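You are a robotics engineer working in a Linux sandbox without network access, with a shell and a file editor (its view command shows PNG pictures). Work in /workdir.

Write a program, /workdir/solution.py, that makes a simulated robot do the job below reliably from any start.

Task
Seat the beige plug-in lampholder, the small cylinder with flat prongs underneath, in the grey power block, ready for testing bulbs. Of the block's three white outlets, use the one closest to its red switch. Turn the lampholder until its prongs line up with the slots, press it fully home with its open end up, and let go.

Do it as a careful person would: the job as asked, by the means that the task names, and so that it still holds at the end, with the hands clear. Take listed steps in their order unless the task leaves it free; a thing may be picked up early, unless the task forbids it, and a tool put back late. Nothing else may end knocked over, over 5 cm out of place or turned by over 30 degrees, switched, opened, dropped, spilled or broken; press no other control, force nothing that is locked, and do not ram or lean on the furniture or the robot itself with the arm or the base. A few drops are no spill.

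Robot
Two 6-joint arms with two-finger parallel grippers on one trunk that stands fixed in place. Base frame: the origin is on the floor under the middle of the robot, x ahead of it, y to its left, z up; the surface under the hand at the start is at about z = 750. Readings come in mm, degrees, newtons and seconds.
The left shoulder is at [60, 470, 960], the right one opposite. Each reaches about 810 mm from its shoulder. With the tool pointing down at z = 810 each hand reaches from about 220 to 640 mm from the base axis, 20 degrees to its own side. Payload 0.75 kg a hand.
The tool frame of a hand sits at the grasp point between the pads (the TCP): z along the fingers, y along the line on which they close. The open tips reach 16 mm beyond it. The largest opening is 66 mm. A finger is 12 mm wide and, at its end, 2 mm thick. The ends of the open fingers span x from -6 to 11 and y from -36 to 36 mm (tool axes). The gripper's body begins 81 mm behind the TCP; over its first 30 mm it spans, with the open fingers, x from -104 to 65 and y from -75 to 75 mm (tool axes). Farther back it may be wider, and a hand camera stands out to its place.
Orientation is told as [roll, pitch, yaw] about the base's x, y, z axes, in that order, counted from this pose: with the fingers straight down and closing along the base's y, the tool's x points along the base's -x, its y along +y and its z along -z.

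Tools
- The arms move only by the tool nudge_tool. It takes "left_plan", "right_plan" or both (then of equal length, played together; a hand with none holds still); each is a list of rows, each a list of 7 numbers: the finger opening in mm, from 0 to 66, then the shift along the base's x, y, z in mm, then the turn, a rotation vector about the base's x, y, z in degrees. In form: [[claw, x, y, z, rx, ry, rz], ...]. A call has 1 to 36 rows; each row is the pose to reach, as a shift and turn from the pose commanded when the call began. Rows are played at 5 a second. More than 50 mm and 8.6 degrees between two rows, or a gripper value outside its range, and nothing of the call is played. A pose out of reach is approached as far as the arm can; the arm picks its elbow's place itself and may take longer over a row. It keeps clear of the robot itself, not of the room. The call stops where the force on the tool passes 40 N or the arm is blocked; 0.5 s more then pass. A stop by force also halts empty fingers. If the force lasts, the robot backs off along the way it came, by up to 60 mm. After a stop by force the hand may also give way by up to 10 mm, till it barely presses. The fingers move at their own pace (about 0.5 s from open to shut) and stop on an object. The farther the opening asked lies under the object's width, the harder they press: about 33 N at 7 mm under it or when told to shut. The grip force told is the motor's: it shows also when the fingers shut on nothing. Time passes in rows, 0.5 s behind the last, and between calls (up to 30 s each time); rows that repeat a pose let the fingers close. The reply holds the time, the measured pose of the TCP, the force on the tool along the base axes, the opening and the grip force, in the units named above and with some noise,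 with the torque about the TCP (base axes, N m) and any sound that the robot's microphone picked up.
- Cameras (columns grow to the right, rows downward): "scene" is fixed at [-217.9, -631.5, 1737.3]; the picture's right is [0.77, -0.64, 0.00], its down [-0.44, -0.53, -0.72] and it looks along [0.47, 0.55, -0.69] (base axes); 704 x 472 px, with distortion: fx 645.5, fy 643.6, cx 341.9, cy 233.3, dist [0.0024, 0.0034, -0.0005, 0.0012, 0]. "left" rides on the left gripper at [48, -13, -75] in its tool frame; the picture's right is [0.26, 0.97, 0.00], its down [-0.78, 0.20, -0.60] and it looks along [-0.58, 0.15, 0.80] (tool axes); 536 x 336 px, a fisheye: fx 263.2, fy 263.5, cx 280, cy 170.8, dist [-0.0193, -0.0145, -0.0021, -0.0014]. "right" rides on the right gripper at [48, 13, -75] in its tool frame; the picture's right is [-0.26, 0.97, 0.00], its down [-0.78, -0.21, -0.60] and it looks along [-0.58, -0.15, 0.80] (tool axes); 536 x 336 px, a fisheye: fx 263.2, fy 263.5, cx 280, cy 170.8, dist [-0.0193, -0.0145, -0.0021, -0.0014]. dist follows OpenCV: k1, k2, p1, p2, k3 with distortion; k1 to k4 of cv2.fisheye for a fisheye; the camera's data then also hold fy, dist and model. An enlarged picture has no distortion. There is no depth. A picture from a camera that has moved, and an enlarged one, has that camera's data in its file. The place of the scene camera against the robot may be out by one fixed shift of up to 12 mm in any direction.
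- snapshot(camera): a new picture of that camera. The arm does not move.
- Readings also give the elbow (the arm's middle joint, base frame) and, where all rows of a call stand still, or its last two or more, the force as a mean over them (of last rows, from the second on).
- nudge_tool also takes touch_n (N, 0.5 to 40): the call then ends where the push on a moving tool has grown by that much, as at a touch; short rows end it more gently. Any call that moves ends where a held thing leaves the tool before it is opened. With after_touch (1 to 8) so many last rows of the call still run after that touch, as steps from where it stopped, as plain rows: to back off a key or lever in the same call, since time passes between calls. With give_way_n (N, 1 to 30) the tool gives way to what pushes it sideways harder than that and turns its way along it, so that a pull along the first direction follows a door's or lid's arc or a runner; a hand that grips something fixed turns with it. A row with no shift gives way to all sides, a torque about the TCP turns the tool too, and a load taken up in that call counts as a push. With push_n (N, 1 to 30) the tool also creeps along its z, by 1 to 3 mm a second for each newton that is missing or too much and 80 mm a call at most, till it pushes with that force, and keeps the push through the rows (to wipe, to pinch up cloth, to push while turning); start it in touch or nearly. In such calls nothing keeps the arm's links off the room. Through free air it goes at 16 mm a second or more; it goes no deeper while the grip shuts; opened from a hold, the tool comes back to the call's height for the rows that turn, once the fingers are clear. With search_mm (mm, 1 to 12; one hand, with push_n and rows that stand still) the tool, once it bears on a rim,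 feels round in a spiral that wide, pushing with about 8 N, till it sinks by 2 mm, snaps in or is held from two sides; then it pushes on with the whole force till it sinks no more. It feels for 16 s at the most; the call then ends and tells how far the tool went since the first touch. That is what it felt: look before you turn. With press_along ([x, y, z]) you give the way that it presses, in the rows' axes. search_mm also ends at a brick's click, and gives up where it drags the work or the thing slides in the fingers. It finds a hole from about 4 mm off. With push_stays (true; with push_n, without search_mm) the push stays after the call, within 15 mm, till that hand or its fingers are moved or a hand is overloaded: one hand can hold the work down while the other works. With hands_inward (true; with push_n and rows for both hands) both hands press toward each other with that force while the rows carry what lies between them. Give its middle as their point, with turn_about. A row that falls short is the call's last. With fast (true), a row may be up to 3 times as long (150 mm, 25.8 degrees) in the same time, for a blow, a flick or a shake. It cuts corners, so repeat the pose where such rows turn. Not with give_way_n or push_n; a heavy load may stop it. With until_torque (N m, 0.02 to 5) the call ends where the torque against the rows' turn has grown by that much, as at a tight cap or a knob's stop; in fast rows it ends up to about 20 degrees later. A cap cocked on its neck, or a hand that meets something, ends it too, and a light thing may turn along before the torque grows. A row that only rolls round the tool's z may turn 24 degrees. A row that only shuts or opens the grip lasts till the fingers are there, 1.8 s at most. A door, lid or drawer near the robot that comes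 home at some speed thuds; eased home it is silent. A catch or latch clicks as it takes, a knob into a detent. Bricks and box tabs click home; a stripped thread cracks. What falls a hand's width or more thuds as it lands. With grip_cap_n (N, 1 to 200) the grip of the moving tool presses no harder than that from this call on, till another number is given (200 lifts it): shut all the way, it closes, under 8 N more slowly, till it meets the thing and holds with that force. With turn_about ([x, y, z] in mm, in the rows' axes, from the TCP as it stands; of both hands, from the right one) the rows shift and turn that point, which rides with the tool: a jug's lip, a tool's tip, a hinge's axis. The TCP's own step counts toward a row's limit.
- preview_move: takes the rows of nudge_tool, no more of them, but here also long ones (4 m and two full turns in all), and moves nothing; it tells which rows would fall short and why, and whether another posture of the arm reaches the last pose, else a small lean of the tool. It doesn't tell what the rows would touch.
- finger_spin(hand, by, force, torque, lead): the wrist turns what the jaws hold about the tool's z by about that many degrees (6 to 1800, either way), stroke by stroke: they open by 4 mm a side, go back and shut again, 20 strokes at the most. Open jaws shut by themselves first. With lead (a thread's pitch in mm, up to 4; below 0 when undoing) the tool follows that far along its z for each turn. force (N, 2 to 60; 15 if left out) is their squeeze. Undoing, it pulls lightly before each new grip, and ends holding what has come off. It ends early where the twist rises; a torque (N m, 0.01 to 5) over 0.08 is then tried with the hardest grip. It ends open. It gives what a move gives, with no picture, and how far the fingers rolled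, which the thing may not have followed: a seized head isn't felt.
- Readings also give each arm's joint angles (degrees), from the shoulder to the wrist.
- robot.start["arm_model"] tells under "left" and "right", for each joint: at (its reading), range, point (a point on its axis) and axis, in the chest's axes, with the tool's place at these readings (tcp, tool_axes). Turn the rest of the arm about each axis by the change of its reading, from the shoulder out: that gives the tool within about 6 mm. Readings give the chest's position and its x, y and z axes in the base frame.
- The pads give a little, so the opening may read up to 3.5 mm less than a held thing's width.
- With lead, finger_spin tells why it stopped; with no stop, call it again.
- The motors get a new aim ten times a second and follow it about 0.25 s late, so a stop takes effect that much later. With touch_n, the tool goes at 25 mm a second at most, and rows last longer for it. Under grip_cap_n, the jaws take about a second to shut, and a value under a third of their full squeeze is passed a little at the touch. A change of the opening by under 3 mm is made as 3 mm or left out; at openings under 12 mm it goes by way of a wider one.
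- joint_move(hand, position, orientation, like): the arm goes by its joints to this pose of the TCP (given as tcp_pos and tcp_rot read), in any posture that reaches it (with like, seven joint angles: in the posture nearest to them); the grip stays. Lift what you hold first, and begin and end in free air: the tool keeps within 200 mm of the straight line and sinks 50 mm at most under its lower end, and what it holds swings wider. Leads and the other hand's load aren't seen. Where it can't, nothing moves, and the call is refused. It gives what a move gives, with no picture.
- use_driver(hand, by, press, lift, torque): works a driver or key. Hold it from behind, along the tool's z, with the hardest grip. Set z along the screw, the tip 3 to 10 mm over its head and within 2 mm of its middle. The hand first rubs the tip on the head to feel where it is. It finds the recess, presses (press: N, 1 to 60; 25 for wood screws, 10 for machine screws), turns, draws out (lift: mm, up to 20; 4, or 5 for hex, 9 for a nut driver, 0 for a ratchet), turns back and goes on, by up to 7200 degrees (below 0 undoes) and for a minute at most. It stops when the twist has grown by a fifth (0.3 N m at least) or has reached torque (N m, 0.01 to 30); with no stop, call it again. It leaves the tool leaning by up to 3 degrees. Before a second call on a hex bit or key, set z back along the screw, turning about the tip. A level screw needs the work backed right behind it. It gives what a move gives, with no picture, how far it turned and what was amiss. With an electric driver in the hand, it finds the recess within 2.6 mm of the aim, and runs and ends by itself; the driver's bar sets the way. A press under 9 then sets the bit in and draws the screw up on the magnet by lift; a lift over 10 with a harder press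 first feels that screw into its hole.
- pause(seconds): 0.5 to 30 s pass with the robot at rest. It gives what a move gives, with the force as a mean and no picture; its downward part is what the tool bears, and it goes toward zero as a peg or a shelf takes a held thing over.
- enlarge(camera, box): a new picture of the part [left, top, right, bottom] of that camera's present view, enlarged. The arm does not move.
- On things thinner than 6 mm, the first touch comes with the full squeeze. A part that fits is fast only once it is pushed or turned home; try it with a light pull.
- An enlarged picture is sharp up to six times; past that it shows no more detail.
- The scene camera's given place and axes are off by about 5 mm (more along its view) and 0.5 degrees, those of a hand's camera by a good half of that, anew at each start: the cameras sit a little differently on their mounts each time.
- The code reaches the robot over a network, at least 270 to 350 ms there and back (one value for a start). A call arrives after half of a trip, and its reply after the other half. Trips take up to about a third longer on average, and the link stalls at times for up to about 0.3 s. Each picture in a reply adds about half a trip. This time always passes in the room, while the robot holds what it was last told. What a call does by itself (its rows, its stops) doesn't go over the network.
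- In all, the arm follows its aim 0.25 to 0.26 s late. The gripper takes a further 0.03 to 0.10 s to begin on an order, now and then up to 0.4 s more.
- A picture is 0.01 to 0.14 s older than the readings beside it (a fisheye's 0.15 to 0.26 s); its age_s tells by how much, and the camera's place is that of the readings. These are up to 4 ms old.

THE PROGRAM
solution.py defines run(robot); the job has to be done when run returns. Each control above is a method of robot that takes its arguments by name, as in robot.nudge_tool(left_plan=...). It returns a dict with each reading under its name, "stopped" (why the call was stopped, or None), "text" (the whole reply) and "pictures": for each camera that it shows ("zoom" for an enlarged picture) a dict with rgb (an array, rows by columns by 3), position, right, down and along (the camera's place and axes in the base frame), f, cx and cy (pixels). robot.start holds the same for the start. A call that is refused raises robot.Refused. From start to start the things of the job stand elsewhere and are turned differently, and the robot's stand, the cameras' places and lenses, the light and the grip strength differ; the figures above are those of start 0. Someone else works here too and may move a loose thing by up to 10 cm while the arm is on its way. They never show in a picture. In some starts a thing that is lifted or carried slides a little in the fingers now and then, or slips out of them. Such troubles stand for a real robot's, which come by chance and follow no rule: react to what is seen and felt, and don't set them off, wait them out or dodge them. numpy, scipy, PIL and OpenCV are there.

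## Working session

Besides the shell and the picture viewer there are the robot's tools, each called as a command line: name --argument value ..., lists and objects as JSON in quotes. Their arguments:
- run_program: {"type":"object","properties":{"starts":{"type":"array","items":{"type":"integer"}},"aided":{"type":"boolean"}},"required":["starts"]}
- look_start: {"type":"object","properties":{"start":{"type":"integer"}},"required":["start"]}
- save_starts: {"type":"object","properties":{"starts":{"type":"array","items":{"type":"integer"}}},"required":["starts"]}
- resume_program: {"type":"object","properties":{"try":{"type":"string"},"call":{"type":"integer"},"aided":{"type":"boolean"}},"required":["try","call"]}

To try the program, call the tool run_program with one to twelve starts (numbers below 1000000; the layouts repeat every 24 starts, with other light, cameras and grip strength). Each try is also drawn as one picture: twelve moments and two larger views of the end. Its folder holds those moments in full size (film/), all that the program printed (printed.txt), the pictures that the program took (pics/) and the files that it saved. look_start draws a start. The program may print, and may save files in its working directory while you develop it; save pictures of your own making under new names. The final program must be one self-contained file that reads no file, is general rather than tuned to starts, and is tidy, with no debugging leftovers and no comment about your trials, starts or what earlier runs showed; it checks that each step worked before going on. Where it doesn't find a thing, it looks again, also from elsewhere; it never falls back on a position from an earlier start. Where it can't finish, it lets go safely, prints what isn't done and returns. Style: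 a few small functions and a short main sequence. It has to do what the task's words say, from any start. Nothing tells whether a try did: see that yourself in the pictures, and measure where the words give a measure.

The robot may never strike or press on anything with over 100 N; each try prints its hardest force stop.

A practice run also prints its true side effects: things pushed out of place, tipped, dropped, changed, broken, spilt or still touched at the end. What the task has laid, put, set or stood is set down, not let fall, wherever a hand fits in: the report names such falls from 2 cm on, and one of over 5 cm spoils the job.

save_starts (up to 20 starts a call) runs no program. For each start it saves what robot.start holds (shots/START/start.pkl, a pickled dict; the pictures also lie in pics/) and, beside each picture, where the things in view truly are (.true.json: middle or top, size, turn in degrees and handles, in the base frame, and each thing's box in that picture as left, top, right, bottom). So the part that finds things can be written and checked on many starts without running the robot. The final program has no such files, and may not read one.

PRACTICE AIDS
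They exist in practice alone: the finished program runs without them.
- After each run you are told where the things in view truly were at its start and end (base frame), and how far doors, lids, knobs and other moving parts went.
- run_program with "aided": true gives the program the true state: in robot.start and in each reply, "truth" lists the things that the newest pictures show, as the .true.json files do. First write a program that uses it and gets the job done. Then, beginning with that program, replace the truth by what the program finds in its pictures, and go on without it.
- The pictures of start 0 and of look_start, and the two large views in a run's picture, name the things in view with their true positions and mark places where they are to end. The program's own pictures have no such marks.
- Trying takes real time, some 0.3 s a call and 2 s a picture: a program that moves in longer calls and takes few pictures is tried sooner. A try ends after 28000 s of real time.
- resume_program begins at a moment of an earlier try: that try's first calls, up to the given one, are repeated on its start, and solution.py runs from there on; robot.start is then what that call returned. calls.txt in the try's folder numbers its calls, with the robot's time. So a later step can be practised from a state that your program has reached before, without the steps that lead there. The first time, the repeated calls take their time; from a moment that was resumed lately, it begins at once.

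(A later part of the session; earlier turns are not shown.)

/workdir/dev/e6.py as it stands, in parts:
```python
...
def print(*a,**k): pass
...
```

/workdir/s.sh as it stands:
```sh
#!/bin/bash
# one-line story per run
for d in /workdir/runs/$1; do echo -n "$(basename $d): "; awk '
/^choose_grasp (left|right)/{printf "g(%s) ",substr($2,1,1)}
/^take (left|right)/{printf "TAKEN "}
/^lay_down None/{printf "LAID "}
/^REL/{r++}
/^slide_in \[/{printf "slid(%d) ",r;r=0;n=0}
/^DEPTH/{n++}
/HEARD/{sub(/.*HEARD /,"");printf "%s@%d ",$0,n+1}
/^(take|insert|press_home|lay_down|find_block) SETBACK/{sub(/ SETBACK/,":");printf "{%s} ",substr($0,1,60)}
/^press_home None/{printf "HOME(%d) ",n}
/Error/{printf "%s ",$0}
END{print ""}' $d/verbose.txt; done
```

run_program --starts '[15,16,17,18,19]' --aided true

```text
start 15: the program ran to its end; ended at 344 s after 232 calls; force stops 11, the hardest at 40 N; side effects: none; picture: runs/035_start15/film.png
truly, at the start (base frame, mm): plug-in lampholder middle [375.0, -35.0, 778.0], turned -112.0 degrees; right bench outlet middle [490.0, 5.0, 781.0], turned -90.0 degrees; dimmer knob middle [490.0, -163.0, 797.0], turned to 135.0 degrees (shut -135.0, open 135.0); pliers middle [433.0, -199.0, 758.0], turned 88.0 degrees; power block switch middle [490.0, -92.0, 794.0], turned to -12.0 degrees (shut -12.0, open 12.0); insulating tape middle [500.0, -272.0, 759.0], turned -90.0 degrees; reset button middle [480.0, -34.0, 792.0], slid to -0.0 (shut 0.0, open 3.0); test button middle [500.0, -34.0, 792.0], slid to -0.0 (shut 0.0, open 3.0); cross screwdriver middle [595.0, -175.0, 765.0], turned -84.0 degrees; voltage pen button middle [588.0, 36.0, 770.0], slid to -0.0 (shut 0.0, open 2.0); battery cap middle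 [575.0, 123.0, 759.0], turned 99.0 degrees; outlet tester middle [578.0, 209.0, 763.0], turned -107.0 degrees; voltage pen middle [585.0, 50.0, 759.0], turned 99.0 degrees; sponge middle [600.0, -470.0, 816.0]; chrome cover plate middle [700.0, -30.0, 760.0], turned -90.0 degrees
truly, at the end (base frame, mm): plug-in lampholder middle [493.0, 5.0, 810.0], turned -91.0 degrees; right bench outlet middle [490.0, 5.0, 781.0], turned -90.0 degrees; reset button middle [480.0, -34.0, 792.0], slid to -0.0 (shut 0.0, open 3.0); test button middle [500.0, -34.0, 792.0], slid to -0.0 (shut 0.0, open 3.0); power block switch middle [490.0, -92.0, 794.0], turned to -12.0 degrees (shut -12.0, open 12.0); dimmer knob middle [490.0, -163.0, 797.0], turned to 135.0 degrees (shut -135.0, open 135.0); voltage pen button middle [588.0, 36.0, 770.0], slid to -0.0 (shut 0.0, open 2.0); voltage pen middle [585.0, 50.0, 759.0], turned 99.0 degrees; battery cap middle [575.0, 123.0, 759.0], turned 99.0 degrees; pliers middle [433.0, -199.0, 758.0], turned 88.0 degrees; cross screwdriver middle [595.0, -175.0, 765.0], turned -84.0 degrees; outlet tester middle [578.0, 209.0, 763.0], turned -107.0 degrees; chrome cover plate middle [700.0, -30.0, 760.0], turned -90.0 degrees; insulating tape middle [500.0, -272.0, 759.0], turned -90.0 degrees; fourth lampholder middle [529.0, 503.0, 767.0], turned to 0.0 degrees (shut -2.0, open 2.0); split cord end middle [438.0, 588.0, 752.0], turned -90.0 degrees
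truly, parts that move: dimmer knob turns from -135 (shut) to 135 (open) degrees: 135 at the start, 135 to 135 on the way, 135 at the end; power block switch turns from -12 (shut) to 12 (open) degrees: -12 at the start, -12 to -12 on the way, -12 at the end; reset button slides from 0 (shut) to 3 (open) mm: -0 at the start, -0 to -0 on the way, -0 at the end; test button slides from 0 (shut) to 3 (open) mm: -0 at the start, -0 to -0 on the way, -0 at the end; voltage pen button slides from 0 (shut) to 2 (open) mm: -0 at the start, -0 to -0 on the way, -0 at the end; fourth lampholder turns from -2 (shut) to 2 (open) degrees: 0 at the start, 0 to 0 on the way, 0 at the end
Setback: stopped in row 4 (right hand): the force on the tool passed its limit at 40 N (the readings are from after the stop); the commanded pose is now the measured one
Setback: stopped in row 5 (left hand): the force on the tool passed its limit at 40 N (the readings are from after the stop); the commanded pose is now the measured one
Setback: stopped in row 3 (left hand): the force on the tool passed its limit at 40 N (the readings are from after the stop); the commanded pose is now the measured one
Setback: stopped in row 4 (left hand): the force on the tool passed its limit at 40 N (the readings are from after the stop); the commanded pose is now the measured one
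Setback: stopped in row 4 (left hand): the force on the tool passed its limit at 40 N (the readings are from after the stop); the commanded pose is now the measured one
Setback: stopped in row 4 (left hand): the held thing left the tool; the commanded pose is now the measured one
Setback: stopped in row 6 (right hand): the force on the tool passed its limit at 40 N (the readings are from after the stop); the commanded pose is now the measured one
Setback: stopped in row 5 (right hand): the force on the tool passed its limit at 40 N (the readings are from after the stop); the commanded pose is now the measured one
Setback: stopped in row 5 (right hand): the held thing left the tool; the commanded pose is now the measured one
Setback: stopped in row 6 (right hand): the force on the tool passed its limit at 40 N (the readings are from after the stop); the commanded pose is now the measured one
Setback: stopped in row 5 (right hand): the force on the tool passed its limit at 40 N (the readings are from after the stop); the commanded pose is now the measured one
Setback: stopped (right hand): the force on the tool passed its limit at 40 N (the readings are from after the stop); the commanded pose is now the measured one
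Not done: the lampholder is not seated in the outlet

start 16: the program ran to its end; ended at 301 s after 193 calls; force stops 0; side effects: none; picture: runs/035_start16/film.png
truly, at the start (base frame, mm): plug-in lampholder middle [461.0, -76.0, 778.0], turned 161.0 degrees; right bench outlet middle [540.0, -45.0, 781.0], turned -90.0 degrees; dimmer knob middle [540.0, -213.0, 797.0], turned to 135.0 degrees (shut -135.0, open 135.0); power block switch middle [540.0, -142.0, 794.0], turned to -12.0 degrees (shut -12.0, open 12.0); reset button middle [530.0, -84.0, 792.0], slid to -0.0 (shut 0.0, open 3.0); pliers middle [483.0, -249.0, 758.0], turned 88.0 degrees; test button middle [550.0, -84.0, 792.0], slid to -0.0 (shut 0.0, open 3.0); insulating tape middle [550.0, -322.0, 759.0], turned -90.0 degrees; battery cap middle [625.0, 73.0, 759.0], turned 99.0 degrees; cross screwdriver middle [645.0, -225.0, 765.0], turned -84.0 degrees; voltage pen middle [635.0, 0.0, 759.0], turned 99.0 degrees; outlet tester middle [628.0, 159.0, 763.0], turned -107.0 degrees
truly, at the end (base frame, mm): plug-in lampholder middle [540.0, -45.0, 802.0], turned 90.0 degrees; right bench outlet middle [540.0, -45.0, 781.0], turned -90.0 degrees; reset button middle [530.0, -84.0, 792.0], slid to -0.0 (shut 0.0, open 3.0); test button middle [550.0, -84.0, 792.0], slid to -0.0 (shut 0.0, open 3.0); voltage pen button middle [638.0, -14.0, 770.0], slid to -0.0 (shut 0.0, open 2.0); voltage pen middle [635.0, 0.0, 759.0], turned 99.0 degrees; power block switch middle [540.0, -142.0, 794.0], turned to -12.0 degrees (shut -12.0, open 12.0); outlet tester middle [628.0, 159.0, 763.0], turned -107.0 degrees; dimmer knob middle [540.0, -213.0, 797.0], turned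 to 135.0 degrees (shut -135.0, open 135.0); chrome cover plate middle [750.0, -80.0, 760.0], turned -90.0 degrees; cross screwdriver middle [645.0, -225.0, 765.0], turned -84.0 degrees; pliers middle [483.0, -249.0, 758.0], turned 88.0 degrees; insulating tape middle [550.0, -322.0, 759.0], turned -90.0 degrees; parts dish middle [890.0, 45.0, 771.0], turned -90.0 degrees; sponge middle [650.0, -520.0, 816.0]; warm white globe bulb middle [905.0, -127.0, 802.0], turned 180.0 degrees
truly, parts that move: dimmer knob turns from -135 (shut) to 135 (open) degrees: 135 at the start, 135 to 135 on the way, 135 at the end; power block switch turns from -12 (shut) to 12 (open) degrees: -12 at the start, -12 to -12 on the way, -12 at the end; reset button slides from 0 (shut) to 3 (open) mm: -0 at the start, -0 to -0 on the way, -0 at the end; test button slides from 0 (shut) to 3 (open) mm: -0 at the start, -0 to -0 on the way, -0 at the end; voltage pen button slides from 0 (shut) to 2 (open) mm: -0 at the start, -0 to -0 on the way, -0 at the end
Setback: stopped in row 8 (left hand): the arm was blocked; the commanded pose is now the measured one
Setback: the lampholder is not on its outlet
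Setback: the lampholder is no longer where it was
The lampholder is plugged in.

start 17: the program ran to its end; ended at 127 s after 90 calls; force stops 0; side effects: none; picture: runs/035_start17/film.png
truly, at the start (base frame, mm): plug-in lampholder middle [339.0, 120.0, 778.0], turned 164.0 degrees; right bench outlet middle [490.0, -45.0, 781.0], turned -90.0 degrees; reset button middle [480.0, -84.0, 792.0], slid to -0.0 (shut 0.0, open 3.0); power block switch middle [490.0, -142.0, 794.0], turned to -12.0 degrees (shut -12.0, open 12.0); test button middle [500.0, -84.0, 792.0], slid to -0.0 (shut 0.0, open 3.0); dimmer knob middle [490.0, -213.0, 797.0], turned to 135.0 degrees (shut -135.0, open 135.0); pliers middle [433.0, -249.0, 758.0], turned 88.0 degrees; insulating tape middle [500.0, -322.0, 759.0], turned -90.0 degrees; voltage pen middle [585.0, 0.0, 759.0], turned 99.0 degrees; cross screwdriver middle [595.0, -225.0, 765.0], turned -84.0 degrees; battery cap middle [575.0, 73.0, 759.0], turned 99.0 degrees; outlet tester middle [578.0, 159.0, 763.0], turned -107.0 degrees; chrome cover plate middle [700.0, -80.0, 760.0], turned -90.0 degrees
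truly, at the end (base frame, mm): plug-in lampholder middle [489.0, -45.0, 802.0], turned -90.0 degrees; right bench outlet middle [490.0, -45.0, 781.0], turned -90.0 degrees; reset button middle [480.0, -84.0, 792.0], slid to -0.0 (shut 0.0, open 3.0); test button middle [500.0, -84.0, 792.0], slid to -0.0 (shut 0.0, open 3.0); power block switch middle [490.0, -142.0, 794.0], turned to -12.0 degrees (shut -12.0, open 12.0); voltage pen button middle [588.0, -14.0, 770.0], slid to -0.0 (shut 0.0, open 2.0); voltage pen middle [585.0, 0.0, 759.0], turned 99.0 degrees; battery cap middle [575.0, 73.0, 759.0], turned 99.0 degrees; dimmer knob middle [490.0, -213.0, 797.0], turned to 135.0 degrees (shut -135.0, open 135.0); outlet tester middle [578.0, 159.0, 763.0], turned -107.0 degrees; pliers middle [433.0, -249.0, 758.0], turned 88.0 degrees; cross screwdriver middle [595.0, -225.0, 765.0], turned -84.0 degrees; chrome cover plate middle [700.0, -80.0, 760.0], turned -90.0 degrees; insulating tape middle [500.0, -322.0, 759.0], turned -90.0 degrees; sponge middle [600.0, -520.0, 816.0]; parts dish middle [840.0, 45.0, 771.0], turned -90.0 degrees
truly, parts that move: reset button slides from 0 (shut) to 3 (open) mm: -0 at the start, -0 to -0 on the way, -0 at the end; power block switch turns from -12 (shut) to 12 (open) degrees: -12 at the start, -12 to -12 on the way, -12 at the end; test button slides from 0 (shut) to 3 (open) mm: -0 at the start, -0 to -0 on the way, -0 at the end; dimmer knob turns from -135 (shut) to 135 (open) degrees: 135 at the start, 135 to 135 on the way, 135 at the end; fourth lampholder turns from -2 (shut) to 2 (open) degrees: 0 at the start, 0 to 0 on the way, 0 at the end; voltage pen button slides from 0 (shut) to 2 (open) mm: -0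 at the start, -0 to -0 on the way, -0 at the end
Setback: it found no way there; nothing moved
The lampholder is plugged in.

start 18: the program ran to its end; ended at 286 s after 192 calls; force stops 0; side effects: none; picture: runs/035_start18/film.png
truly, at the start (base frame, mm): plug-in lampholder middle [237.0, -83.0, 778.0], turned 4.0 degrees; right bench outlet middle [490.0, -95.0, 781.0], turned -90.0 degrees; reset button middle [480.0, -134.0, 792.0], slid to -0.0 (shut 0.0, open 3.0); test button middle [500.0, -134.0, 792.0], slid to -0.0 (shut 0.0, open 3.0); battery cap middle [575.0, 23.0, 759.0], turned 99.0 degrees; dimmer knob middle [490.0, -263.0, 797.0], turned to 135.0 degrees (shut -135.0, open 135.0); power block switch middle [490.0, -192.0, 794.0], turned to -12.0 degrees (shut -12.0, open 12.0); outlet tester middle [578.0, 109.0, 763.0], turned -107.0 degrees; voltage pen middle [585.0, -50.0, 759.0], turned 99.0 degrees; pliers middle [433.0, -299.0, 758.0], turned 88.0 degrees; insulating tape middle [500.0, -372.0, 759.0], turned -90.0 degrees; cross screwdriver middle [595.0, -275.0, 765.0], turned -84.0 degrees; chrome cover plate middle [700.0, -130.0, 760.0], turned -90.0 degrees
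truly, at the end (base frame, mm): plug-in lampholder middle [343.0, 9.0, 768.0], turned -167.0 degrees; right bench outlet middle [490.0, -95.0, 781.0], turned -90.0 degrees; reset button middle [480.0, -134.0, 792.0], slid to -0.0 (shut 0.0, open 3.0); test button middle [500.0, -134.0, 792.0], slid to -0.0 (shut 0.0, open 3.0); power block switch middle [490.0, -192.0, 794.0], turned to -12.0 degrees (shut -12.0, open 12.0); battery cap middle [575.0, 23.0, 759.0], turned 99.0 degrees; voltage pen button middle [588.0, -64.0, 770.0], slid to -0.0 (shut 0.0, open 2.0); voltage pen middle [585.0, -50.0, 759.0], turned 99.0 degrees; dimmer knob middle [490.0, -263.0, 797.0], turned to 135.0 degrees (shut -135.0, open 135.0); outlet tester middle [578.0, 109.0, 763.0], turned -107.0 degrees; fourth lampholder middle [529.0, 403.0, 767.0], turned to 0.0 degrees (shut -2.0, open 2.0); extension cord middle [442.0, 488.0, 754.0]; pliers middle [433.0, -299.0, 758.0], turned 88.0 degrees; neutral cord tail middle [431.0, 535.0, 753.0]; extension cord plug middle [506.0, 512.0, 760.0], turned -121.0 degrees; live cord tail middle [447.0, 551.0, 753.0]
truly, parts that move: reset button slides from 0 (shut) to 3 (open) mm: -0 at the start, -0 to -0 on the way, -0 at the end; test button slides from 0 (shut) to 3 (open) mm: -0 at the start, -0 to -0 on the way, -0 at the end; dimmer knob turns from -135 (shut) to 135 (open) degrees: 135 at the start, 135 to 135 on the way, 135 at the end; power block switch turns from -12 (shut) to 12 (open) degrees: -12 at the start, -12 to -12 on the way, -12 at the end; fourth lampholder turns from -2 (shut) to 2 (open) degrees: 0 at the start, 0 to 0 on the way, 0 at the end; third lampholder turns from -2 (shut) to 2 (open) degrees: 0 at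 the start, 0 to 0 on the way, 0 at the end; voltage pen button slides from 0 (shut) to 2 (open) mm: -0 at the start, -0 to -0 on the way, -0 at the end
Setback: the outlet is not where it was expected
Setback: the outlet does not show under the lampholder
Setback: it found no way there; nothing moved
Setback: it found no way there; nothing moved
Setback: it found no way there; nothing moved
Setback: it found no way there; nothing moved
Not done: the lampholder is not seated in the outlet

start 19: the program ran to its end; ended at 248 s after 163 calls; force stops 0; side effects: none; picture: runs/035_start19/film.png
truly, at the start (base frame, mm): plug-in lampholder middle [375.0, 40.0, 778.0], turned 106.0 degrees; right bench outlet middle [490.0, -95.0, 781.0], turned -90.0 degrees; reset button middle [480.0, -134.0, 792.0], slid to -0.0 (shut 0.0, open 3.0); power block switch middle [490.0, -192.0, 794.0], turned to -12.0 degrees (shut -12.0, open 12.0); dimmer knob middle [490.0, -263.0, 797.0], turned to 135.0 degrees (shut -135.0, open 135.0); test button middle [500.0, -134.0, 792.0], slid to -0.0 (shut 0.0, open 3.0); outlet tester middle [578.0, 109.0, 763.0], turned -107.0 degrees; battery cap middle [575.0, 23.0, 759.0], turned 99.0 degrees; pliers middle [433.0, -299.0, 758.0], turned 88.0 degrees; voltage pen middle [585.0, -50.0, 759.0], turned 99.0 degrees; fourth lampholder middle [529.0, 403.0, 767.0], turned to 0.0 degrees (shut -2.0, open 2.0); insulating tape middle [500.0, -372.0, 759.0], turned -90.0 degrees; cross screwdriver middle [595.0, -275.0, 765.0], turned -84.0 degrees
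truly, at the end (base frame, mm): plug-in lampholder middle [490.0, -95.0, 803.0], turned 90.0 degrees; right bench outlet middle [490.0, -95.0, 781.0], turned -90.0 degrees; reset button middle [480.0, -134.0, 792.0], slid to -0.0 (shut 0.0, open 3.0); test button middle [500.0, -134.0, 792.0], slid to -0.0 (shut 0.0, open 3.0); power block switch middle [490.0, -192.0, 794.0], turned to -12.0 degrees (shut -12.0, open 12.0); dimmer knob middle [490.0, -263.0, 797.0], turned to 135.0 degrees (shut -135.0, open 135.0); voltage pen button middle [588.0, -64.0, 770.0], slid to -0.0 (shut 0.0, open 2.0); pliers middle [433.0, -299.0, 758.0], turned 88.0 degrees; voltage pen middle [585.0, -50.0, 759.0], turned 99.0 degrees; cross screwdriver middle [595.0, -275.0, 765.0], turned -84.0 degrees; battery cap middle [575.0, 23.0, 759.0], turned 99.0 degrees; insulating tape middle [500.0, -372.0, 759.0], turned -90.0 degrees; chrome cover plate middle [700.0, -130.0, 760.0], turned -90.0 degrees; outlet tester middle [578.0, 109.0, 763.0], turned -107.0 degrees; extension cord middle [442.0, 488.0, 754.0]; neutral cord tail middle [431.0, 535.0, 753.0]
truly, parts that move: reset button slides from 0 (shut) to 3 (open) mm: -0 at the start, -0 to -0 on the way, -0 at the end; power block switch turns from -12 (shut) to 12 (open) degrees: -12 at the start, -12 to -12 on the way, -12 at the end; dimmer knob turns from -135 (shut) to 135 (open) degrees: 135 at the start, 135 to 135 on the way, 135 at the end; test button slides from 0 (shut) to 3 (open) mm: -0 at the start, -0 to -0 on the way, -0 at the end; fourth lampholder turns from -2 (shut) to 2 (open) degrees: 0 at the start, 0 to 0 on the way, 0 at the end; voltage pen button slides from 0 (shut) to 2 (open) mm: -0 at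 the start, -0 to -0 on the way, -0 at the end; third lampholder turns from -2 (shut) to 2 (open) degrees: 0 at the start, 0 to 0 on the way, 0 at the end
Setback: the outlet does not show under the lampholder
Setback: the outlet does not show under the lampholder
Setback: it found no way there; nothing moved
The lampholder is plugged in.
```

```bash
cd /workdir && ./s.sh '035*' | cut -c1-900; cat v.sh d.sh; grep -n -m1 "SETBACK" runs/035_start15/verbose.txt; awk '/^carry_to_outlet/{f=1} f{print} /SETBACK/{if(f)exit}' runs/035_start15/verbose.txt | cut -c1-230 | grep -v "^fit_block"
```

```text
035_start15: g(r) g(r) TAKEN slid(3) snap@10 click, click, click@12 {press_home: stopped in row 4 (right hand): the force on the } g(r) g(l) g(r) g(l) {take: stopped in row 5 (left hand): the force on the tool pa} {insert: stopped in row 3 (left hand): the force on the tool } {insert: stopped in row 4 (left hand): the force on the tool } {lay_down: stopped in row 4 (left hand): the force on the too} {lay_down: stopped in row 4 (left hand): the held thing left } g(r) g(r) g(l) g(r) {take: stopped in row 6 (right hand): the force on the tool p} {insert: stopped in row 5 (right hand): the force on the tool} {insert: stopped in row 5 (right hand): the held thing left t} g(l) g(r) g(l) g(r) {take: stopped in row 6 (right hand): the force on the tool p} {lay_down: stopped in row 5 (right hand): the force on the to} {lay_down: stopped (right hand): the force on the tool passed} 
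035_start16: g(r) g(l) g(l) TAKEN {insert: stopped in row 8 (left hand): the arm was blocked; t} {insert: the lampholder is not on its outlet} LAID g(l) {take: the lampholder is no longer where it was} g(l) TAKEN slid(8) snap@8 HOME(10) 
035_start17: g(l) g(l) TAKEN slid(3) snap@12 HOME(14) 
035_start18: g(r) g(r) TAKEN {insert: the outlet is not where it was expected} {insert: the outlet does not show under the lampholder} LAID g(r) TAKEN LAID g(r) TAKEN LAID g(r) TAKEN LAID 
035_start19: g(l) g(r) TAKEN {insert: the outlet does not show under the lampholder} {insert: the outlet does not show under the lampholder} LAID g(r) TAKEN LAID g(r) g(r) TAKEN slid(7) snap@8 HOME(10) 
#!/bin/bash
grep -v '^see_held\|^fit_block' /workdir/runs/$1/verbose.txt | grep "${2:-.}" | uniq | cut -c1-220 | sed 's/   */ /g'
#!/bin/bash
# pushes: force reading, depth, offset, grip point, truth
awk '/^slide_in \[/{f=1} f' /workdir/runs/$1/verbose.txt | grep 'nudge\|^DEPTH' | sed 's/.*nudge.* F \[/F[/; s/\.0\([],]\)/\1/g; s/   */ /g; s/in row.*/ /; s/\[ /[/g; s/DEPTH//' | awk '/^F/{l=$0;next} {print l,$0}' | cut -c1-150
97:press_home SETBACK stopped in row 4 (right hand): the force on the tool passed its limit at 40 N (the readings are from after the stop); the commanded pose is now the measured one
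carry_to_outlet [[489.8  13.9 799.7] z[ -5.   4. 100.] yaw92]
    41 nudge r 58.7 step [  0.   20.5  -7.5 -34.5  -1.9   8.2   0.4]  -> [487.3, 7.8, 855.0] [-4.9, -63.5, 8.1] F [-11.2, -17.8, 5.2] w 34.4  
see_held pic [[25.5 -0.3 13.7] z[-92.  -0. -39.] yaw91] truth ([490.0, -2.0, 830.0], -87.0, 10)
REL tips [-2.9 -6.3 11.4] rot [ 1.   6.4 -0.8] lag [-0.1 -0.4 -0.8 -0.2 -0.1 -0.1] ([490.0, -2.0, 830.0], -87.0, 10)
    43 nudge r 62.4 step [ 0.   1.3  2.1 -6.7 -1.1 -0.6  0.9]  -> [488.2, 9.1, 847.9] [-7.3, -63.4, 11.0] F [-9.9, -18.4, 5.0] w 34.4  
see_held pic [[25.8 -0.  13.4] z[-92.  -1. -38.] yaw92] truth ([491.0, -1.0, 822.0], -87.0, 9)
REL tips [-2.4 -5.7  4.4] rot [-0.2  6.6 -0.7] lag [-0.1 -0.3 -0.8 -0.9 -0.   0.4] ([491.0, -1.0, 822.0], -87.0, 9)
    45 nudge r 71.7 step [  0.   -1.6   0.4 -19.   -1.1   0.6   0.5]  -> [491.3, 14.9, 840.1] [-6.8, -64.3, 11.4] F [5.6, 9.4, 4.6] w 34.1  
DEPTH 3.0 off [5.9 0.4] grip [ 0.2 -0.1  2.5] ([494.0, 5.0, 815.0], -86.0, 9)
slide_in [[489.8  12.5 797.9] z[ -5.   5. 100.] yaw92]
CHECKPOINT slid 46
    47 nudge r 74.2 step [ 0.  -5.   0.2 -2.7  0.2 -5.9  0.4]  -> [485.3, 16.4, 840.0] [-8.9, -70.1, 14.2] F [3.4, 6.8, 6.2] w 34.1  
DEPTH 3.9 off [1.1 0.3] grip [ 0.1 -0.3  2.6] ([491.0, 5.0, 814.0], -85.0, 3)
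    49 nudge r 76.6 step [ 0.  -1.1  1.8 -4.6  0.7  1.1 -0.5]  -> [485.6, 16.2, 839.1] [-8.2, -69.7, 12.8] F [-5.0, -13.8, 12.3] w 34.4  
DEPTH 4.8 off [0.9 0.3] grip [-0.1 -0.4  2.5] ([491.0, 5.0, 813.0], -86.0, 3)
    51 nudge r 79.0 step [  0.   -2.3  -3.9 -12.1  -1.2   0.8   0.4]  -> [484.8, 16.3, 834.9] [-8.7, -69.7, 13.4] F [6.6, 10.6, 10.5] w 34.1  
DEPTH 9.1 off [0.1 0.5] grip [ 0.  -0.2  2.3] ([491.0, 5.0, 809.0], -85.0, 2)
    53 nudge r 81.4 step [ 0.   3.7 -2.2 -7.2  0.5  0.5 -0.5]  -> [485.2, 16.3, 833.7] [-8.1, -69.6, 13.0] F [-4.5, -0.6, 16.7] w 34.1  
DEPTH 9.9 off [0.7 0.5] grip [-0.3 -0.2  2.4] ([491.0, 5.0, 808.0], -85.0, 3)
insert [[488.7  14.3 798.7] z[ -5.   4. 100.] yaw92]
    55 nudge r 83.9 step [  0.   -0.7  -3.1 -10.9  -0.3   1.1  -0.1]  -> [486.3, 16.5, 833.2] [-7.4, -69.5, 12.2] F [-6.7, -2.4, 21.9] w 34.1  
DEPTH 10.0 off [1.5 0.6] grip [-0.7 -0.4  2.5] ([492.0, 5.0, 808.0], -85.0, 4)
    57 nudge r 86.3 step [  0.   -6.1  -4.7 -16.2  -1.1   1.7   0.1]  -> [486.4, 15.5, 829.9] [-6.1, -69.0, 11.3] F [-1.6, -3.3, 24.4] w 34.1  
DEPTH 10.7 off [ 1.1 -0. ] grip [-3.  -0.2  0.8] ([491.0, 5.0, 807.0], -85.0, 3)
    59 nudge r 88.8 step [ 0.  -3.2  3.9 -6.8  0.4  0.6  0.4]  -> [486.6, 15.6, 829.7] [-6.2, -69.0, 11.3] F [-5.8, -9.3, 30.0] w 34.1  
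DEPTH 10.8 off [1.1 0. ] grip [-2.9 -0.2  0.7] ([491.0, 5.0, 807.0], -85.0, 3)
    61 nudge r 91.2 step [ 0.  -4.9  1.8 -5.8 -0.2  0.7  0.4]  -> [486.6, 15.6, 829.5] [-6.3, -68.9, 11.5] F [-2.6, -6.7, 30.5] w 34.1  
DEPTH 10.9 off [1.2 0.2] grip [-3.  -0.3  0.6] ([491.0, 5.0, 807.0], -85.0, 3)
    63 nudge r 93.6 step [ 0.  -4.8  0.9 -5.8 -0.2  0.7  0.3]  -> [486.5, 15.6, 829.3] [-6.3, -68.7, 11.6] F [-0.8, -10.3, 35.1] w 34.1  
DEPTH 11.4 off [1.1 0.3] grip [-2.7 -0.2  0.7] ([491.0, 5.0, 807.0], -85.0, 3)
    65 nudge r 96.1 step [ 0.  -4.   0.3 -5.7 -0.2  0.6  0.2]  -> [485.6, 15.5, 824.5] [-5.7, -68.0, 11.1] F [4.6, 2.2, 32.5] w 34.4  HEARD snap
DEPTH 15.9 off [-1.7  0.7] grip [-2.3  0.1 -0.9] ([490.0, 5.0, 803.0], -85.0, 0)
    67 nudge r 98.5 step [  0.   11.2 -11.6  -8.7  -0.3   0.4  -1.4]  -> [484.9, 16.0, 823.9] [-5.5, -68.0, 10.8] F [0.0, 1.8, 0.1] w 34.4 stopped in row 5 (right hand): the force on the tool passed its limit at 40 N (the readings
DEPTH 16.0 off [-1.5  0.4] grip [-2.8 -0.  -0.5] ([490.0, 5.0, 802.0], -85.0, 0)
    69 nudge r 101.4 step [  0.   -1.1  -2.2 -12.7  -1.    0.5  -0. ]  -> [484.9, 16.0, 824.0] [-5.4, -68.1, 10.7] F [-5.2, -9.3, 8.7] w 34.4  
    70 nudge r 103.0 step [49.  0.  0.  0.  0.  0.  0.]  -> [484.5, 15.5, 820.6] [-6.0, -67.9, 11.2] F [-4.2, -7.4, 5.9] w 49.3  
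    71 nudge r 104.4 step [ 49.  -33.4  -1.2  42.9   1.7  -0.5  -0.3]  -> [474.9, 10.6, 815.6] [-7.0, -67.0, 12.3] F [-9.2, -14.8, 5.6] w 49.3 stopped in row 4 (right hand): the force on the tool passed its limit at 40 N (the read
press_home SETBACK stopped in row 4 (right hand): the force on the tool passed its limit at 40 N (the readings are from after the stop); the commanded pose is now the measured one
```

```bash
cd /workdir && ls runs/035_start15 runs/035_start15/film; sed -n 66,80p runs/035_start15/calls.txt | cut -c1-300; sed -n 97,125p runs/035_start15/verbose.txt | cut -c1-250; python3 - <<'EOF'
import pickle
L=pickle.load(open('/workdir/runs/035_start15/log.pkl','rb'))
M=[e for e in L if e[0]=='move']
for e in M:
    if 95<e[4]['time']<108: print(e[4]['time'],e[3].get('right_plan'),'\n',e[4]['text'][:900],'\n')
EOF
```

```text
runs/035_start15:
calls.txt
film
film.png
log.pkl
pics
printed.txt
slid.pkl
solution.py
verbose.txt

runs/035_start15/film:
00_0s.png
01_18s.png
02_44s.png
03_62s.png
04_89s.png
05_108s.png
06_137s.png
07_162s.png
08_206s.png
09_243s.png
10_303s.png
11_344s.png
66 96.4 s enlarge
67 98.5 s nudge_tool
68 98.9 s enlarge
69 101.4 s nudge_tool
70 103.0 s nudge_tool
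71 104.4 s nudge_tool
72 106.3 s nudge_tool
73 108.1 s nudge_tool
74 110.9 s joint_move
75 111.2 s snapshot
76 113.3 s joint_move
77 113.7 s snapshot
78 114.2 s enlarge
79 117.6 s joint_move
80 119.0 s nudge_tool
press_home SETBACK stopped in row 4 (right hand): the force on the tool passed its limit at 40 N (the readings are from after the stop); the commanded pose is now the measured one
    72 nudge r 106.3 step [ 49.  -27.6  -2.3  36.6   0.    0.    0. ]  -> [450.1, 8.4, 833.5] [-8.7, -66.3, 14.0] F [9.4, 18.5, -10.8] w 49.3  
    73 nudge r 108.1 step [66.   0.   0.  81.5  0.   0.   0. ]  -> [450.1, 9.8, 910.5] [-10.4, -65.9, 15.7] F [0.3, -0.7, -8.1] w 66.0  
    74 joint r 110.9 step None  -> [329.9, -79.4, 984.8] [-2.3, 17.1, 14.1] F [-2.1, -1.9, -8.9] w 66.0  
fit_block see_block [[499.1  -2.4 789.1] z[ -7.   5. 100.] yaw91]
find_block [[499.1  -2.4 790. ] z[  0.   0. 100.] yaw91]
    76 joint r 113.3 step None  -> [330.2, -79.6, 986.3] [-1.9, 17.1, 14.4] F [3.6, 4.5, -5.6] w 66.0  
see_resting [[497.9  -2.2 792.1] z[ -3.   5. 100.] yaw89] 0.81 0.00 truth ([490.0, 5.0, 802.0], -85.0, 0)
find_lampholder [[497.9  -2.2 792.1] z[ -3.   5. 100.] yaw89] False
choose_grasp right [[494.1  -3.5 834.5] z[ 75.  27. -60.] yaw109] False take 20.39 seat 12.90
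    79 joint r 117.6 step None  -> [414.1, -35.3, 891.5] [-2.6, -51.1, 21.1] F [7.2, 16.9, -5.9] w 66.0  
    80 nudge r 119.0 step [ 66.   -0.6   2.2 -20.8   0.2  -0.6   0.6]  -> [414.2, -31.4, 891.4] [-0.4, -53.4, 20.2] F [0.3, 4.4, 5.7] w 66.0  
see_resting [[487.9  10.9 799.2] z[ -4.   2. 100.] yaw112] 0.78 -32.80 truth ([490.0, 5.0, 802.0], -85.0, 0)
see_resting [[487.4  10.7 799.1] z[ -5.   3. 100.] yaw113] 0.75 -29.44 truth ([490.0, 5.0, 802.0], -85.0, 0)
    83 nudge r 122.4 step [ 66.   22.9  28.7 -37.7  -0.9  -3.   -0.4]  -> [434.5, -5.1, 847.0] [-4.2, -54.8, 22.9] F [-6.3, -14.5, 5.3] w 66.0  
see_resting [[487.9  13.5 798.4] z[ -7.   3. 100.] yaw106] 0.78 -36.74 truth ([490.0, 5.0, 802.0], -85.0, 0)
choose_grasp left [[486.4  17.3 834.5] z[ 29. -74. -60.] yaw21] True take 14.95 seat 14.82
    85 nudge r 125.5 step [ 66.  -23.4  -7.5  42.2   0.    0.    0. ]  -> [412.8, -11.2, 872.9] [-5.6, -54.0, 24.0] F [8.5, 15.0, -8.0] w 66.0  
    86 nudge r 127.0 step [66.   0.   0.  42.1  0.   0.   0. ]  -> [411.2, -13.6, 910.0] [-6.5, -53.4, 24.8] F [0.5, -1.8, -9.6] w 66.0  
    87 joint r 129.4 step None  -> [353.1, -328.4, 1021.3] [-0.4, 1.4, 20.1] F [13.2, 7.6, 3.0] w 66.0  
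    88 joint l 132.0 step None  -> [455.8, 97.2, 913.6] [-0.4, -52.5, -68.4] F [3.9, -0.1, 4.8] w 66.0  
    89 nudge l 133.4 step [ 66.   -0.1  -0.1 -24.3   0.   -0.3   0.1]  -> [455.1, 97.1, 888.4] [-0.2, -52.7, -68.6] F [2.1, -0.4, 5.6] w 66.0  
see_resting [[485.1   3.  788.8] z[ -1.  -0. 100.] yaw-156] 0.70 -34.24 truth ([490.0, 5.0, 802.0], -85.0, 0)
see_resting [[483.5   6.9 792. ] z[  0.   1. 100.] yaw-156] 0.73 -29.21 truth ([490.0, 5.0, 802.0], -85.0, 0)
    92 nudge l 136.9 step [ 66.   12.2 -42.9 -41.8  -1.   -0.7  -0. ]  -> [464.3, 56.9, 841.7] [-0.4, -53.4, -68.1] F [-9.6, 10.4, 6.7] w 66.0  
see_resting [[483.8   6.2 791.1] z[  1.  -2. 100.] yaw-154] 0.66 -38.71 truth ([490.0, 5.0, 802.0], -85.0, 0)
choose_grasp right [[479.9   5.4 834.5] z[ 72.  14. -68.] yaw101] True take 17.78 seat 17.04
    94 nudge l 140.1 step [66.  -8.8 22.4 42.9  0.   0.   0. ]  -> [457.1, 77.3, 868.4] [-0.9, -52.2, -67.7] F [12.3, -10.6, -9.2] w 66.0  
    95 nudge l 141.5 step [66.   0.   0.  46.6  0.   0.   0. ]  -> [455.3, 79.0, 909.1] [-1.7, -51.5, -67.0] F [-2.7, 0.2, -7.4] w 66.0  
96.1 [[0.0, -1.0081115882475729, 0.08530034121732655, -1.4346230740765122, -0.058030785342213925, 0.16265808424131112, 0.05628037571991324], [0.0, -2.017834171657171, 0.16603254569914938, -2.8672229488121275, -0.1161885656818757, 0.3251518736952494, 0.11227199053154292], [0.0, -3.0291489737580832, 0.24219684605997394, -4.297790320426088, -0.1744730679114112, 0.48748079531385197, 0.16797455651842153], [0.0, -4.042037218775192, 0.31379355611940873, -5.726315924133587, -0.23288401747159232, 0.6496442747909329, 0.2233877873870363], [0.0, -4.042037218775192, 0.31379355611940873, -5.726315924133587, -0.23288401747159232, 0.6496442747909329, 0.2233877873870363]] 
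 time: 96.1
left_tcp_pos: [349.7, 329.8, 1024.0]
left_tcp_rot: [0.2, 1.1, -19.9]
left_contact_force: [1.4, -1.6, -0.7]
left_moment: [-0.02, -0.01, 0.0]
left_width: 66.0
left_grip_force: 0.0
left_joint angles: [25.9, -5.9, 0.0, 103.7, -0.1, 83.3, 6.0]
left_elbow: [85.9, 457.9, 1264.8]
right_tcp_pos: [485.6, 15.5, 824.5]
right_tcp_rot: [-5.7, -68.0, 11.1]
right_contact_force: [4.6, 2.2, 32.5]
right_moment: [-0.36, -0.58, -0.27]
right_width: 34.4
right_grip_force: 32.7
right_joint angles: [62.9, 57.0, 0.0, 68.6, -88.8, 51.9, 116.4]
right_elbow: [190.2, -217.1, 1074.0]
right joints allow a turn about the tool's z of: [50.0, -290.0]
chest position: [-0.5, -0.2, 960.0]
chest axes: [[1.0, 0.0, 0.0005], [0.0, 1.0, 0.0002], [-0.0005, -0.0002, 1.0]]
heard: snap 

98.5 [[0.0, 2.845436331146459, -2.8746864878365646, -2.1745332242336417, -0.07998905941501451, 0.0909170430099225, -0.3539603582036442], [0.0, 5.666761519207, -5.773327409013467, -4.348880145001999, -0.15939351546070793, 0.18246562242743009, -0.7080700449190314], [0.0, 8.463737457924935, -8.695708841828354, -6.523009921163293, -0.23821064650751722, 0.2746434484411453, -1.0623286022113876], [0.0, 11.236127986977124, -11.641614368376684, -8.696891691793098, -0.31643773777925166, 0.36744822762467116, -1.416735568849111], [0.0, 11.236127986977124, -11.641614368376684, -8.696891691793098, -0.31643773777925166, 0.36744822762467116, -1.416735568849111]] 
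 time: 98.5
left_tcp_pos: [349.7, 329.8, 1024.0]
left_tcp_rot: [0.2, 1.1, -19.9]
left_contact_force: [1.5, -0.6, 2.3]
left_moment: [0.06, 0.19, 0.01]
left_width: 66.0
left_grip_force: 0.1
left_joint angles: [25.9, -5.9, 0.0, 103.7, -0.1, 83.3, 6.0]
left_elbow: [85.9, 457.9, 1264.8]
right_tcp_pos: [484.9, 16.0, 823.9]
right_tcp_rot: [-5.5, -68.0, 10.8]
right_contact_force: [0.0, 1.8, 0.1]
right_moment: [0.16, 0.2, 0.49]
right_width: 34.4
right_grip_force: 33.0
right_joint angles: [62.9, 57.1, 0.0, 68.6, -88.8, 51.9, 116.6]
right_elbow: [188.9, -217.0, 1073.0]
right joints allow a turn about the tool's z of: [50.0, -290.0]
chest position: [-0.1, -0.2, 960.0]
chest axes: [[1.0, 0.0, 0.0001], [0.0, 1.0, 0.0001], [-0.0001, -0.0001, 1.0]]
stops so far: 1, the hardest at 40 N
stopped in row 5 (right hand): the force on the tool passed its limit at 40 N (the readings are from after the stop); the 

101.4 [[0.0, -0.178644460983719, -0.3500978133160437, -2.1169203555787135, -0.17115291023616522, 0.08733421984357087, 1.24573090928552e-14], [0.0, -0.3605146688691434, -0.7065172720415944, -4.23251070134927, -0.3423058204723385, 0.17466843968716025, 9.983957136754929e-16], [0.0, -0.545608578227359, -1.0692543676541568, -6.346747244022936, -0.5134587307085022, 0.26200265953072766, -7.04688004571873e-17], [0.0, -0.7339241073731273, -1.4383050205794135, -8.459606205537057, -0.6846116409446779, 0.34933687937429714, -4.0796729282969145e-15], [0.0, -0.9254591383892716, -1.813665080236305, -10.571063823321538, -0.8557645511808847, 0.4366710992178671, -1.1075387440495615e-15], [0.0, -1.1202115171493006, -2.195330325084363, -12.681096350566918, -1.0269174614170526, 0.5240053190614341, -2.9703229078480976e-16], [0.0, -1.1202115171493006, -2.195330325084363, -12.681096350566918, -1.0269174614170526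, 0.5240053190614341, -2.9703229078480976e-16]] 
 time: 101.4
left_tcp_pos: [349.6, 329.8, 1023.9]
left_tcp_rot: [0.2, 1.1, -19.9]
left_contact_force: [1.9, -0.8, 1.8]
left_moment: [0.08, 0.16, 0.0]
left_width: 66.0
left_grip_force: 0.2
left_joint angles: [25.9, -5.9, 0.0, 103.7, -0.1, 83.3, 6.0]
left_elbow: [85.9, 457.9, 1264.8]
right_tcp_pos: [484.9, 16.0, 824.0]
right_tcp_rot: [-5.4, -68.1, 10.7]
right_contact_force: [-5.2, -9.3, 8.7]
right_moment: [0.15, 0.22, 0.26]
right_width: 34.4
right_grip_force: 33.2
right_joint angles: [62.9, 57.1, 0.0, 68.6, -88.8, 52.0, 116.7]
right_elbow: [188.9, -217.0, 1073.0]
right joints allow a turn about the tool's z of: [50.0, -290.0]
chest position: [-0.1, -0.1, 960.0]
chest axes: [[1.0, 0.0, 0.0001], [0.0, 1.0, 0.0001], [-0.0001, -0.0001, 1.0]]
stops so far: 1, the hardest at 40 N 

103.0 [[49.0, 0.0, 0.0, 0.0, 0.0, 0.0, 0.0], [49.0, 0.0, 0.0, 0.0, 0.0, 0.0, 0.0], [49.0, 0.0, 0.0, 0.0, 0.0, 0.0, 0.0], [49.0, 0.0, 0.0, 0.0, 0.0, 0.0, 0.0]] 
 time: 103.0
left_tcp_pos: [349.6, 329.8, 1023.9]
left_tcp_rot: [0.2, 1.1, -19.9]
left_contact_force: [1.8, -0.6, 1.6]
left_mean force: [1.44, -0.74, 1.36]
left_moment: [0.12, 0.14, 0.02]
left_width: 66.0
left_grip_force: 0.0
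left_joint angles: [25.9, -5.9, 0.0, 103.7, -0.1, 83.3, 6.0]
left_elbow: [85.9, 457.9, 1264.8]
right_tcp_pos: [484.5, 15.5, 820.6]
right_tcp_rot: [-6.0, -67.9, 11.2]
right_contact_force: [-4.2, -7.4, 5.9]
right_mean force: [-4.0, -7.68, 5.58]
right_moment: [-0.06, -0.08, -0.03]
right_width: 49.3
right_grip_force: 0.1
right_joint angles: [62.9, 57.4, 0.0, 68.5, -88.8, 52.0, 116.7]
right_elbow: [189.9, -216.0, 1072.1]
right joints allow a turn about the tool's z of: [50.0, -290.0]
chest position: [0.0, -0.1, 960.0]
chest axes: [[1.0, 0.0, 0.0], [0.0, 1.0, 0.0], [0.0, 0.0, 1.0]]
stops so far: 1, the hardest at 40 N 

104.4 [[49.0, -8.352949576823221, -0.3045180457896386, 10.718428526287198, 0.4198953066094399, -0.11865749311159653, -0.06693271734311368], [49.0, -16.7058991536465, -0.6090360915792772, 21.43685705257451, 0.8397906132188799, -0.237314986223195, -0.1338654346862269], [49.0, -25.058848730469776, -0.9135541373689158, 32.15528557886171, 1.2596859198283195, -0.35597247933479137, -0.200798152029341], [49.0, -33.411798307293, -1.2180721831585544, 42.873714105148906, 1.6795812264377599, -0.47462997244639, -0.2677308693724541], [49.0, -33.411798307293, -1.2180721831585544, 42.873714105148906, 1.6795812264377599, -0.47462997244639, -0.2677308693724541]] 
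 time: 104.4
left_tcp_pos: [349.6, 329.8, 1023.8]
left_tcp_rot: [0.2, 1.1, -19.9]
left_contact_force: [0.9, 0.1, 0.9]
left_moment: [0.05, 0.15, 0.02]
left_width: 66.0
left_grip_force: 0.1
left_joint angles: [25.9, -5.9, 0.0, 103.7, -0.1, 83.3, 6.0]
left_elbow: [85.9, 457.9, 1264.8]
right_tcp_pos: [474.9, 10.6, 815.6]
right_tcp_rot: [-7.0, -67.0, 12.3]
right_contact_force: [-9.2, -14.8, 5.6]
right_moment: [-0.11, -0.15, -0.41]
right_width: 49.3
right_grip_force: 0.1
right_joint angles: [63.6, 56.3, 0.0, 71.5, -89.0, 52.0, 118.0]
right_elbow: [186.0, -217.0, 1077.0]
right joints allow a turn about the tool's z of: [50.0, -290.0]
chest position: [0.0, -0.1, 960.0]
chest axes: [[1.0, 0.0, 0.0], [0.0, 1.0, 0.0], [0.0, 0.0, 1.0]]
heard: click, click, click
stops so far: 2, the hardest at 40 N
stopped in row 4 (right hand): the force on the tool passed its limit at 40 N (the readings are from af 

106.3 [[49.0, -6.889749452280455, -0.5667145178345976, 9.158640084313788, 0.0, 0.0, 0.0], [49.0, -13.77949890456091, -1.1334290356691952, 18.317280168627462, 0.0, 0.0, 0.0], [49.0, -20.669248356841365, -1.7001435535037928, 27.47592025294125, 0.0, 0.0, 0.0], [49.0, -27.55899780912182, -2.2668580713383886, 36.63456033725504, 0.0, 0.0, 0.0], [49.0, -27.55899780912182, -2.2668580713383886, 36.63456033725504, 0.0, 0.0, 0.0]] 
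 time: 106.3
left_tcp_pos: [349.5, 329.8, 1023.8]
left_tcp_rot: [0.2, 1.1, -19.9]
left_contact_force: [1.8, -0.9, 0.2]
left_moment: [0.08, 0.12, 0.0]
left_width: 66.0
left_grip_force: 0.0
left_joint angles: [25.9, -5.9, 0.0, 103.7, -0.1, 83.3, 6.0]
left_elbow: [85.9, 457.9, 1264.8]
right_tcp_pos: [450.1, 8.4, 833.5]
right_tcp_rot: [-8.7, -66.3, 14.0]
right_contact_force: [9.4, 18.5, -10.8]
right_moment: [0.11, 0.12, 0.46]
right_width: 49.3
right_grip_force: 0.1
right_joint angles: [65.9, 51.8, 0.0, 76.5, -87.2, 53.7, 117.5]
right_elbow: [171.1, -220.8, 1098.9]
right joints allow a turn about the tool's z of: [50.0, -290.0]
chest position: [0.0, -0.1, 960.0]
chest axes: [[1.0, 0.0, 0.0], [0.0, 1.0, 0.0], [0.0, 0.0, 1.0]]
stops so far: 2, the hardest at 40 N 
```

View /workdir/runs/035_start15/film.png

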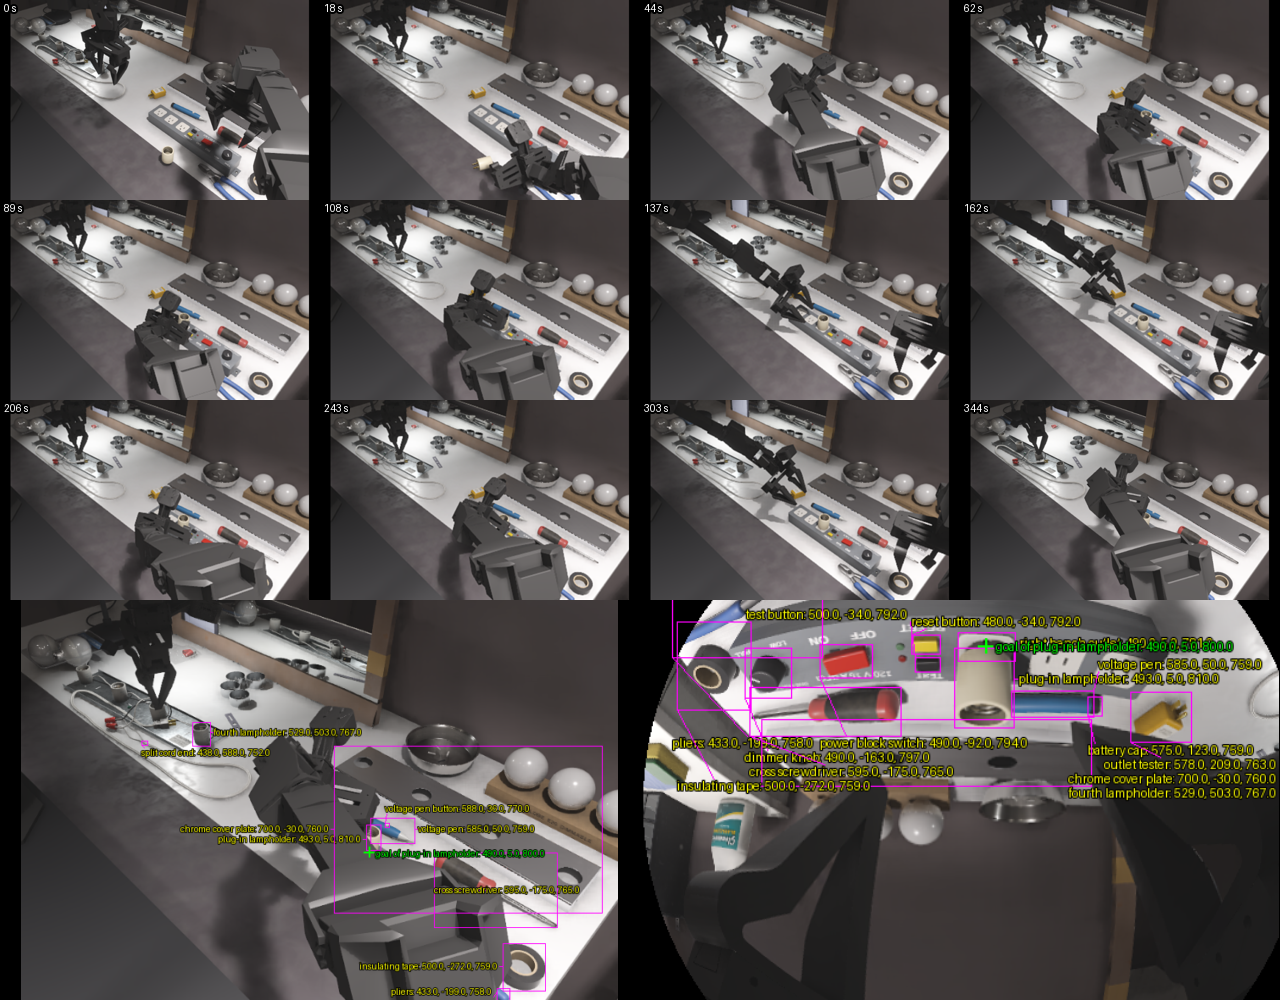

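```bash
cd /workdir && python3 - <<'EOF'
import pickle
L=pickle.load(open('/workdir/runs/035_start15/log.pkl','rb'))
M=[e for e in L if e[0]=='move']
for e in M:
    if e[4]['time'] in (98.5,104.4): print(e[4]['time'],e[4]['text'][780:],'\n',[t for t in e[4].get('truth') or [] if 'plug-in' in t['name']])
EOF
grep -h "HEARD" runs/03*/verbose.txt | sed 's/.*HEARD//' | sort | uniq -c; grep -n "HEARD.*click" runs/0*/verbose.txt | cut -c1-220 | head -20
```

```text
98.5 topped in row 5 (right hand): the force on the tool passed its limit at 40 N (the readings are from after the stop); the commanded pose is now the measured one 
 [{'name': 'plug-in lampholder', 'centre': [490.0, 5.0, 802.0], 'size': [35.0, 35.0, 57.0], 'yaw': -85.0, 'tilt': 0, 'foot_top_z': [774.0, 831.0]}]
104.4  hardest at 40 N
stopped in row 4 (right hand): the force on the tool passed its limit at 40 N (the readings are from after the stop); the commanded pose is now the measured one 
 [{'name': 'plug-in lampholder', 'centre': [490.0, 5.0, 802.0], 'size': [35.0, 35.0, 57.0], 'yaw': -85.0, 'tilt': 0, 'foot_top_z': [774.0, 831.0]}]
      1  click, click, click
     18  snap
runs/035_start15/verbose.txt:96:    71 nudge r 104.4 step [ 49.  -33.4  -1.2  42.9   1.7  -0.5  -0.3]  -> [474.9, 10.6, 815.6] [-7.0, -67.0, 12.3] F [-9.2, -14.8, 5.6] w 49.3 stopped in row 4 (right hand): the force on t
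```

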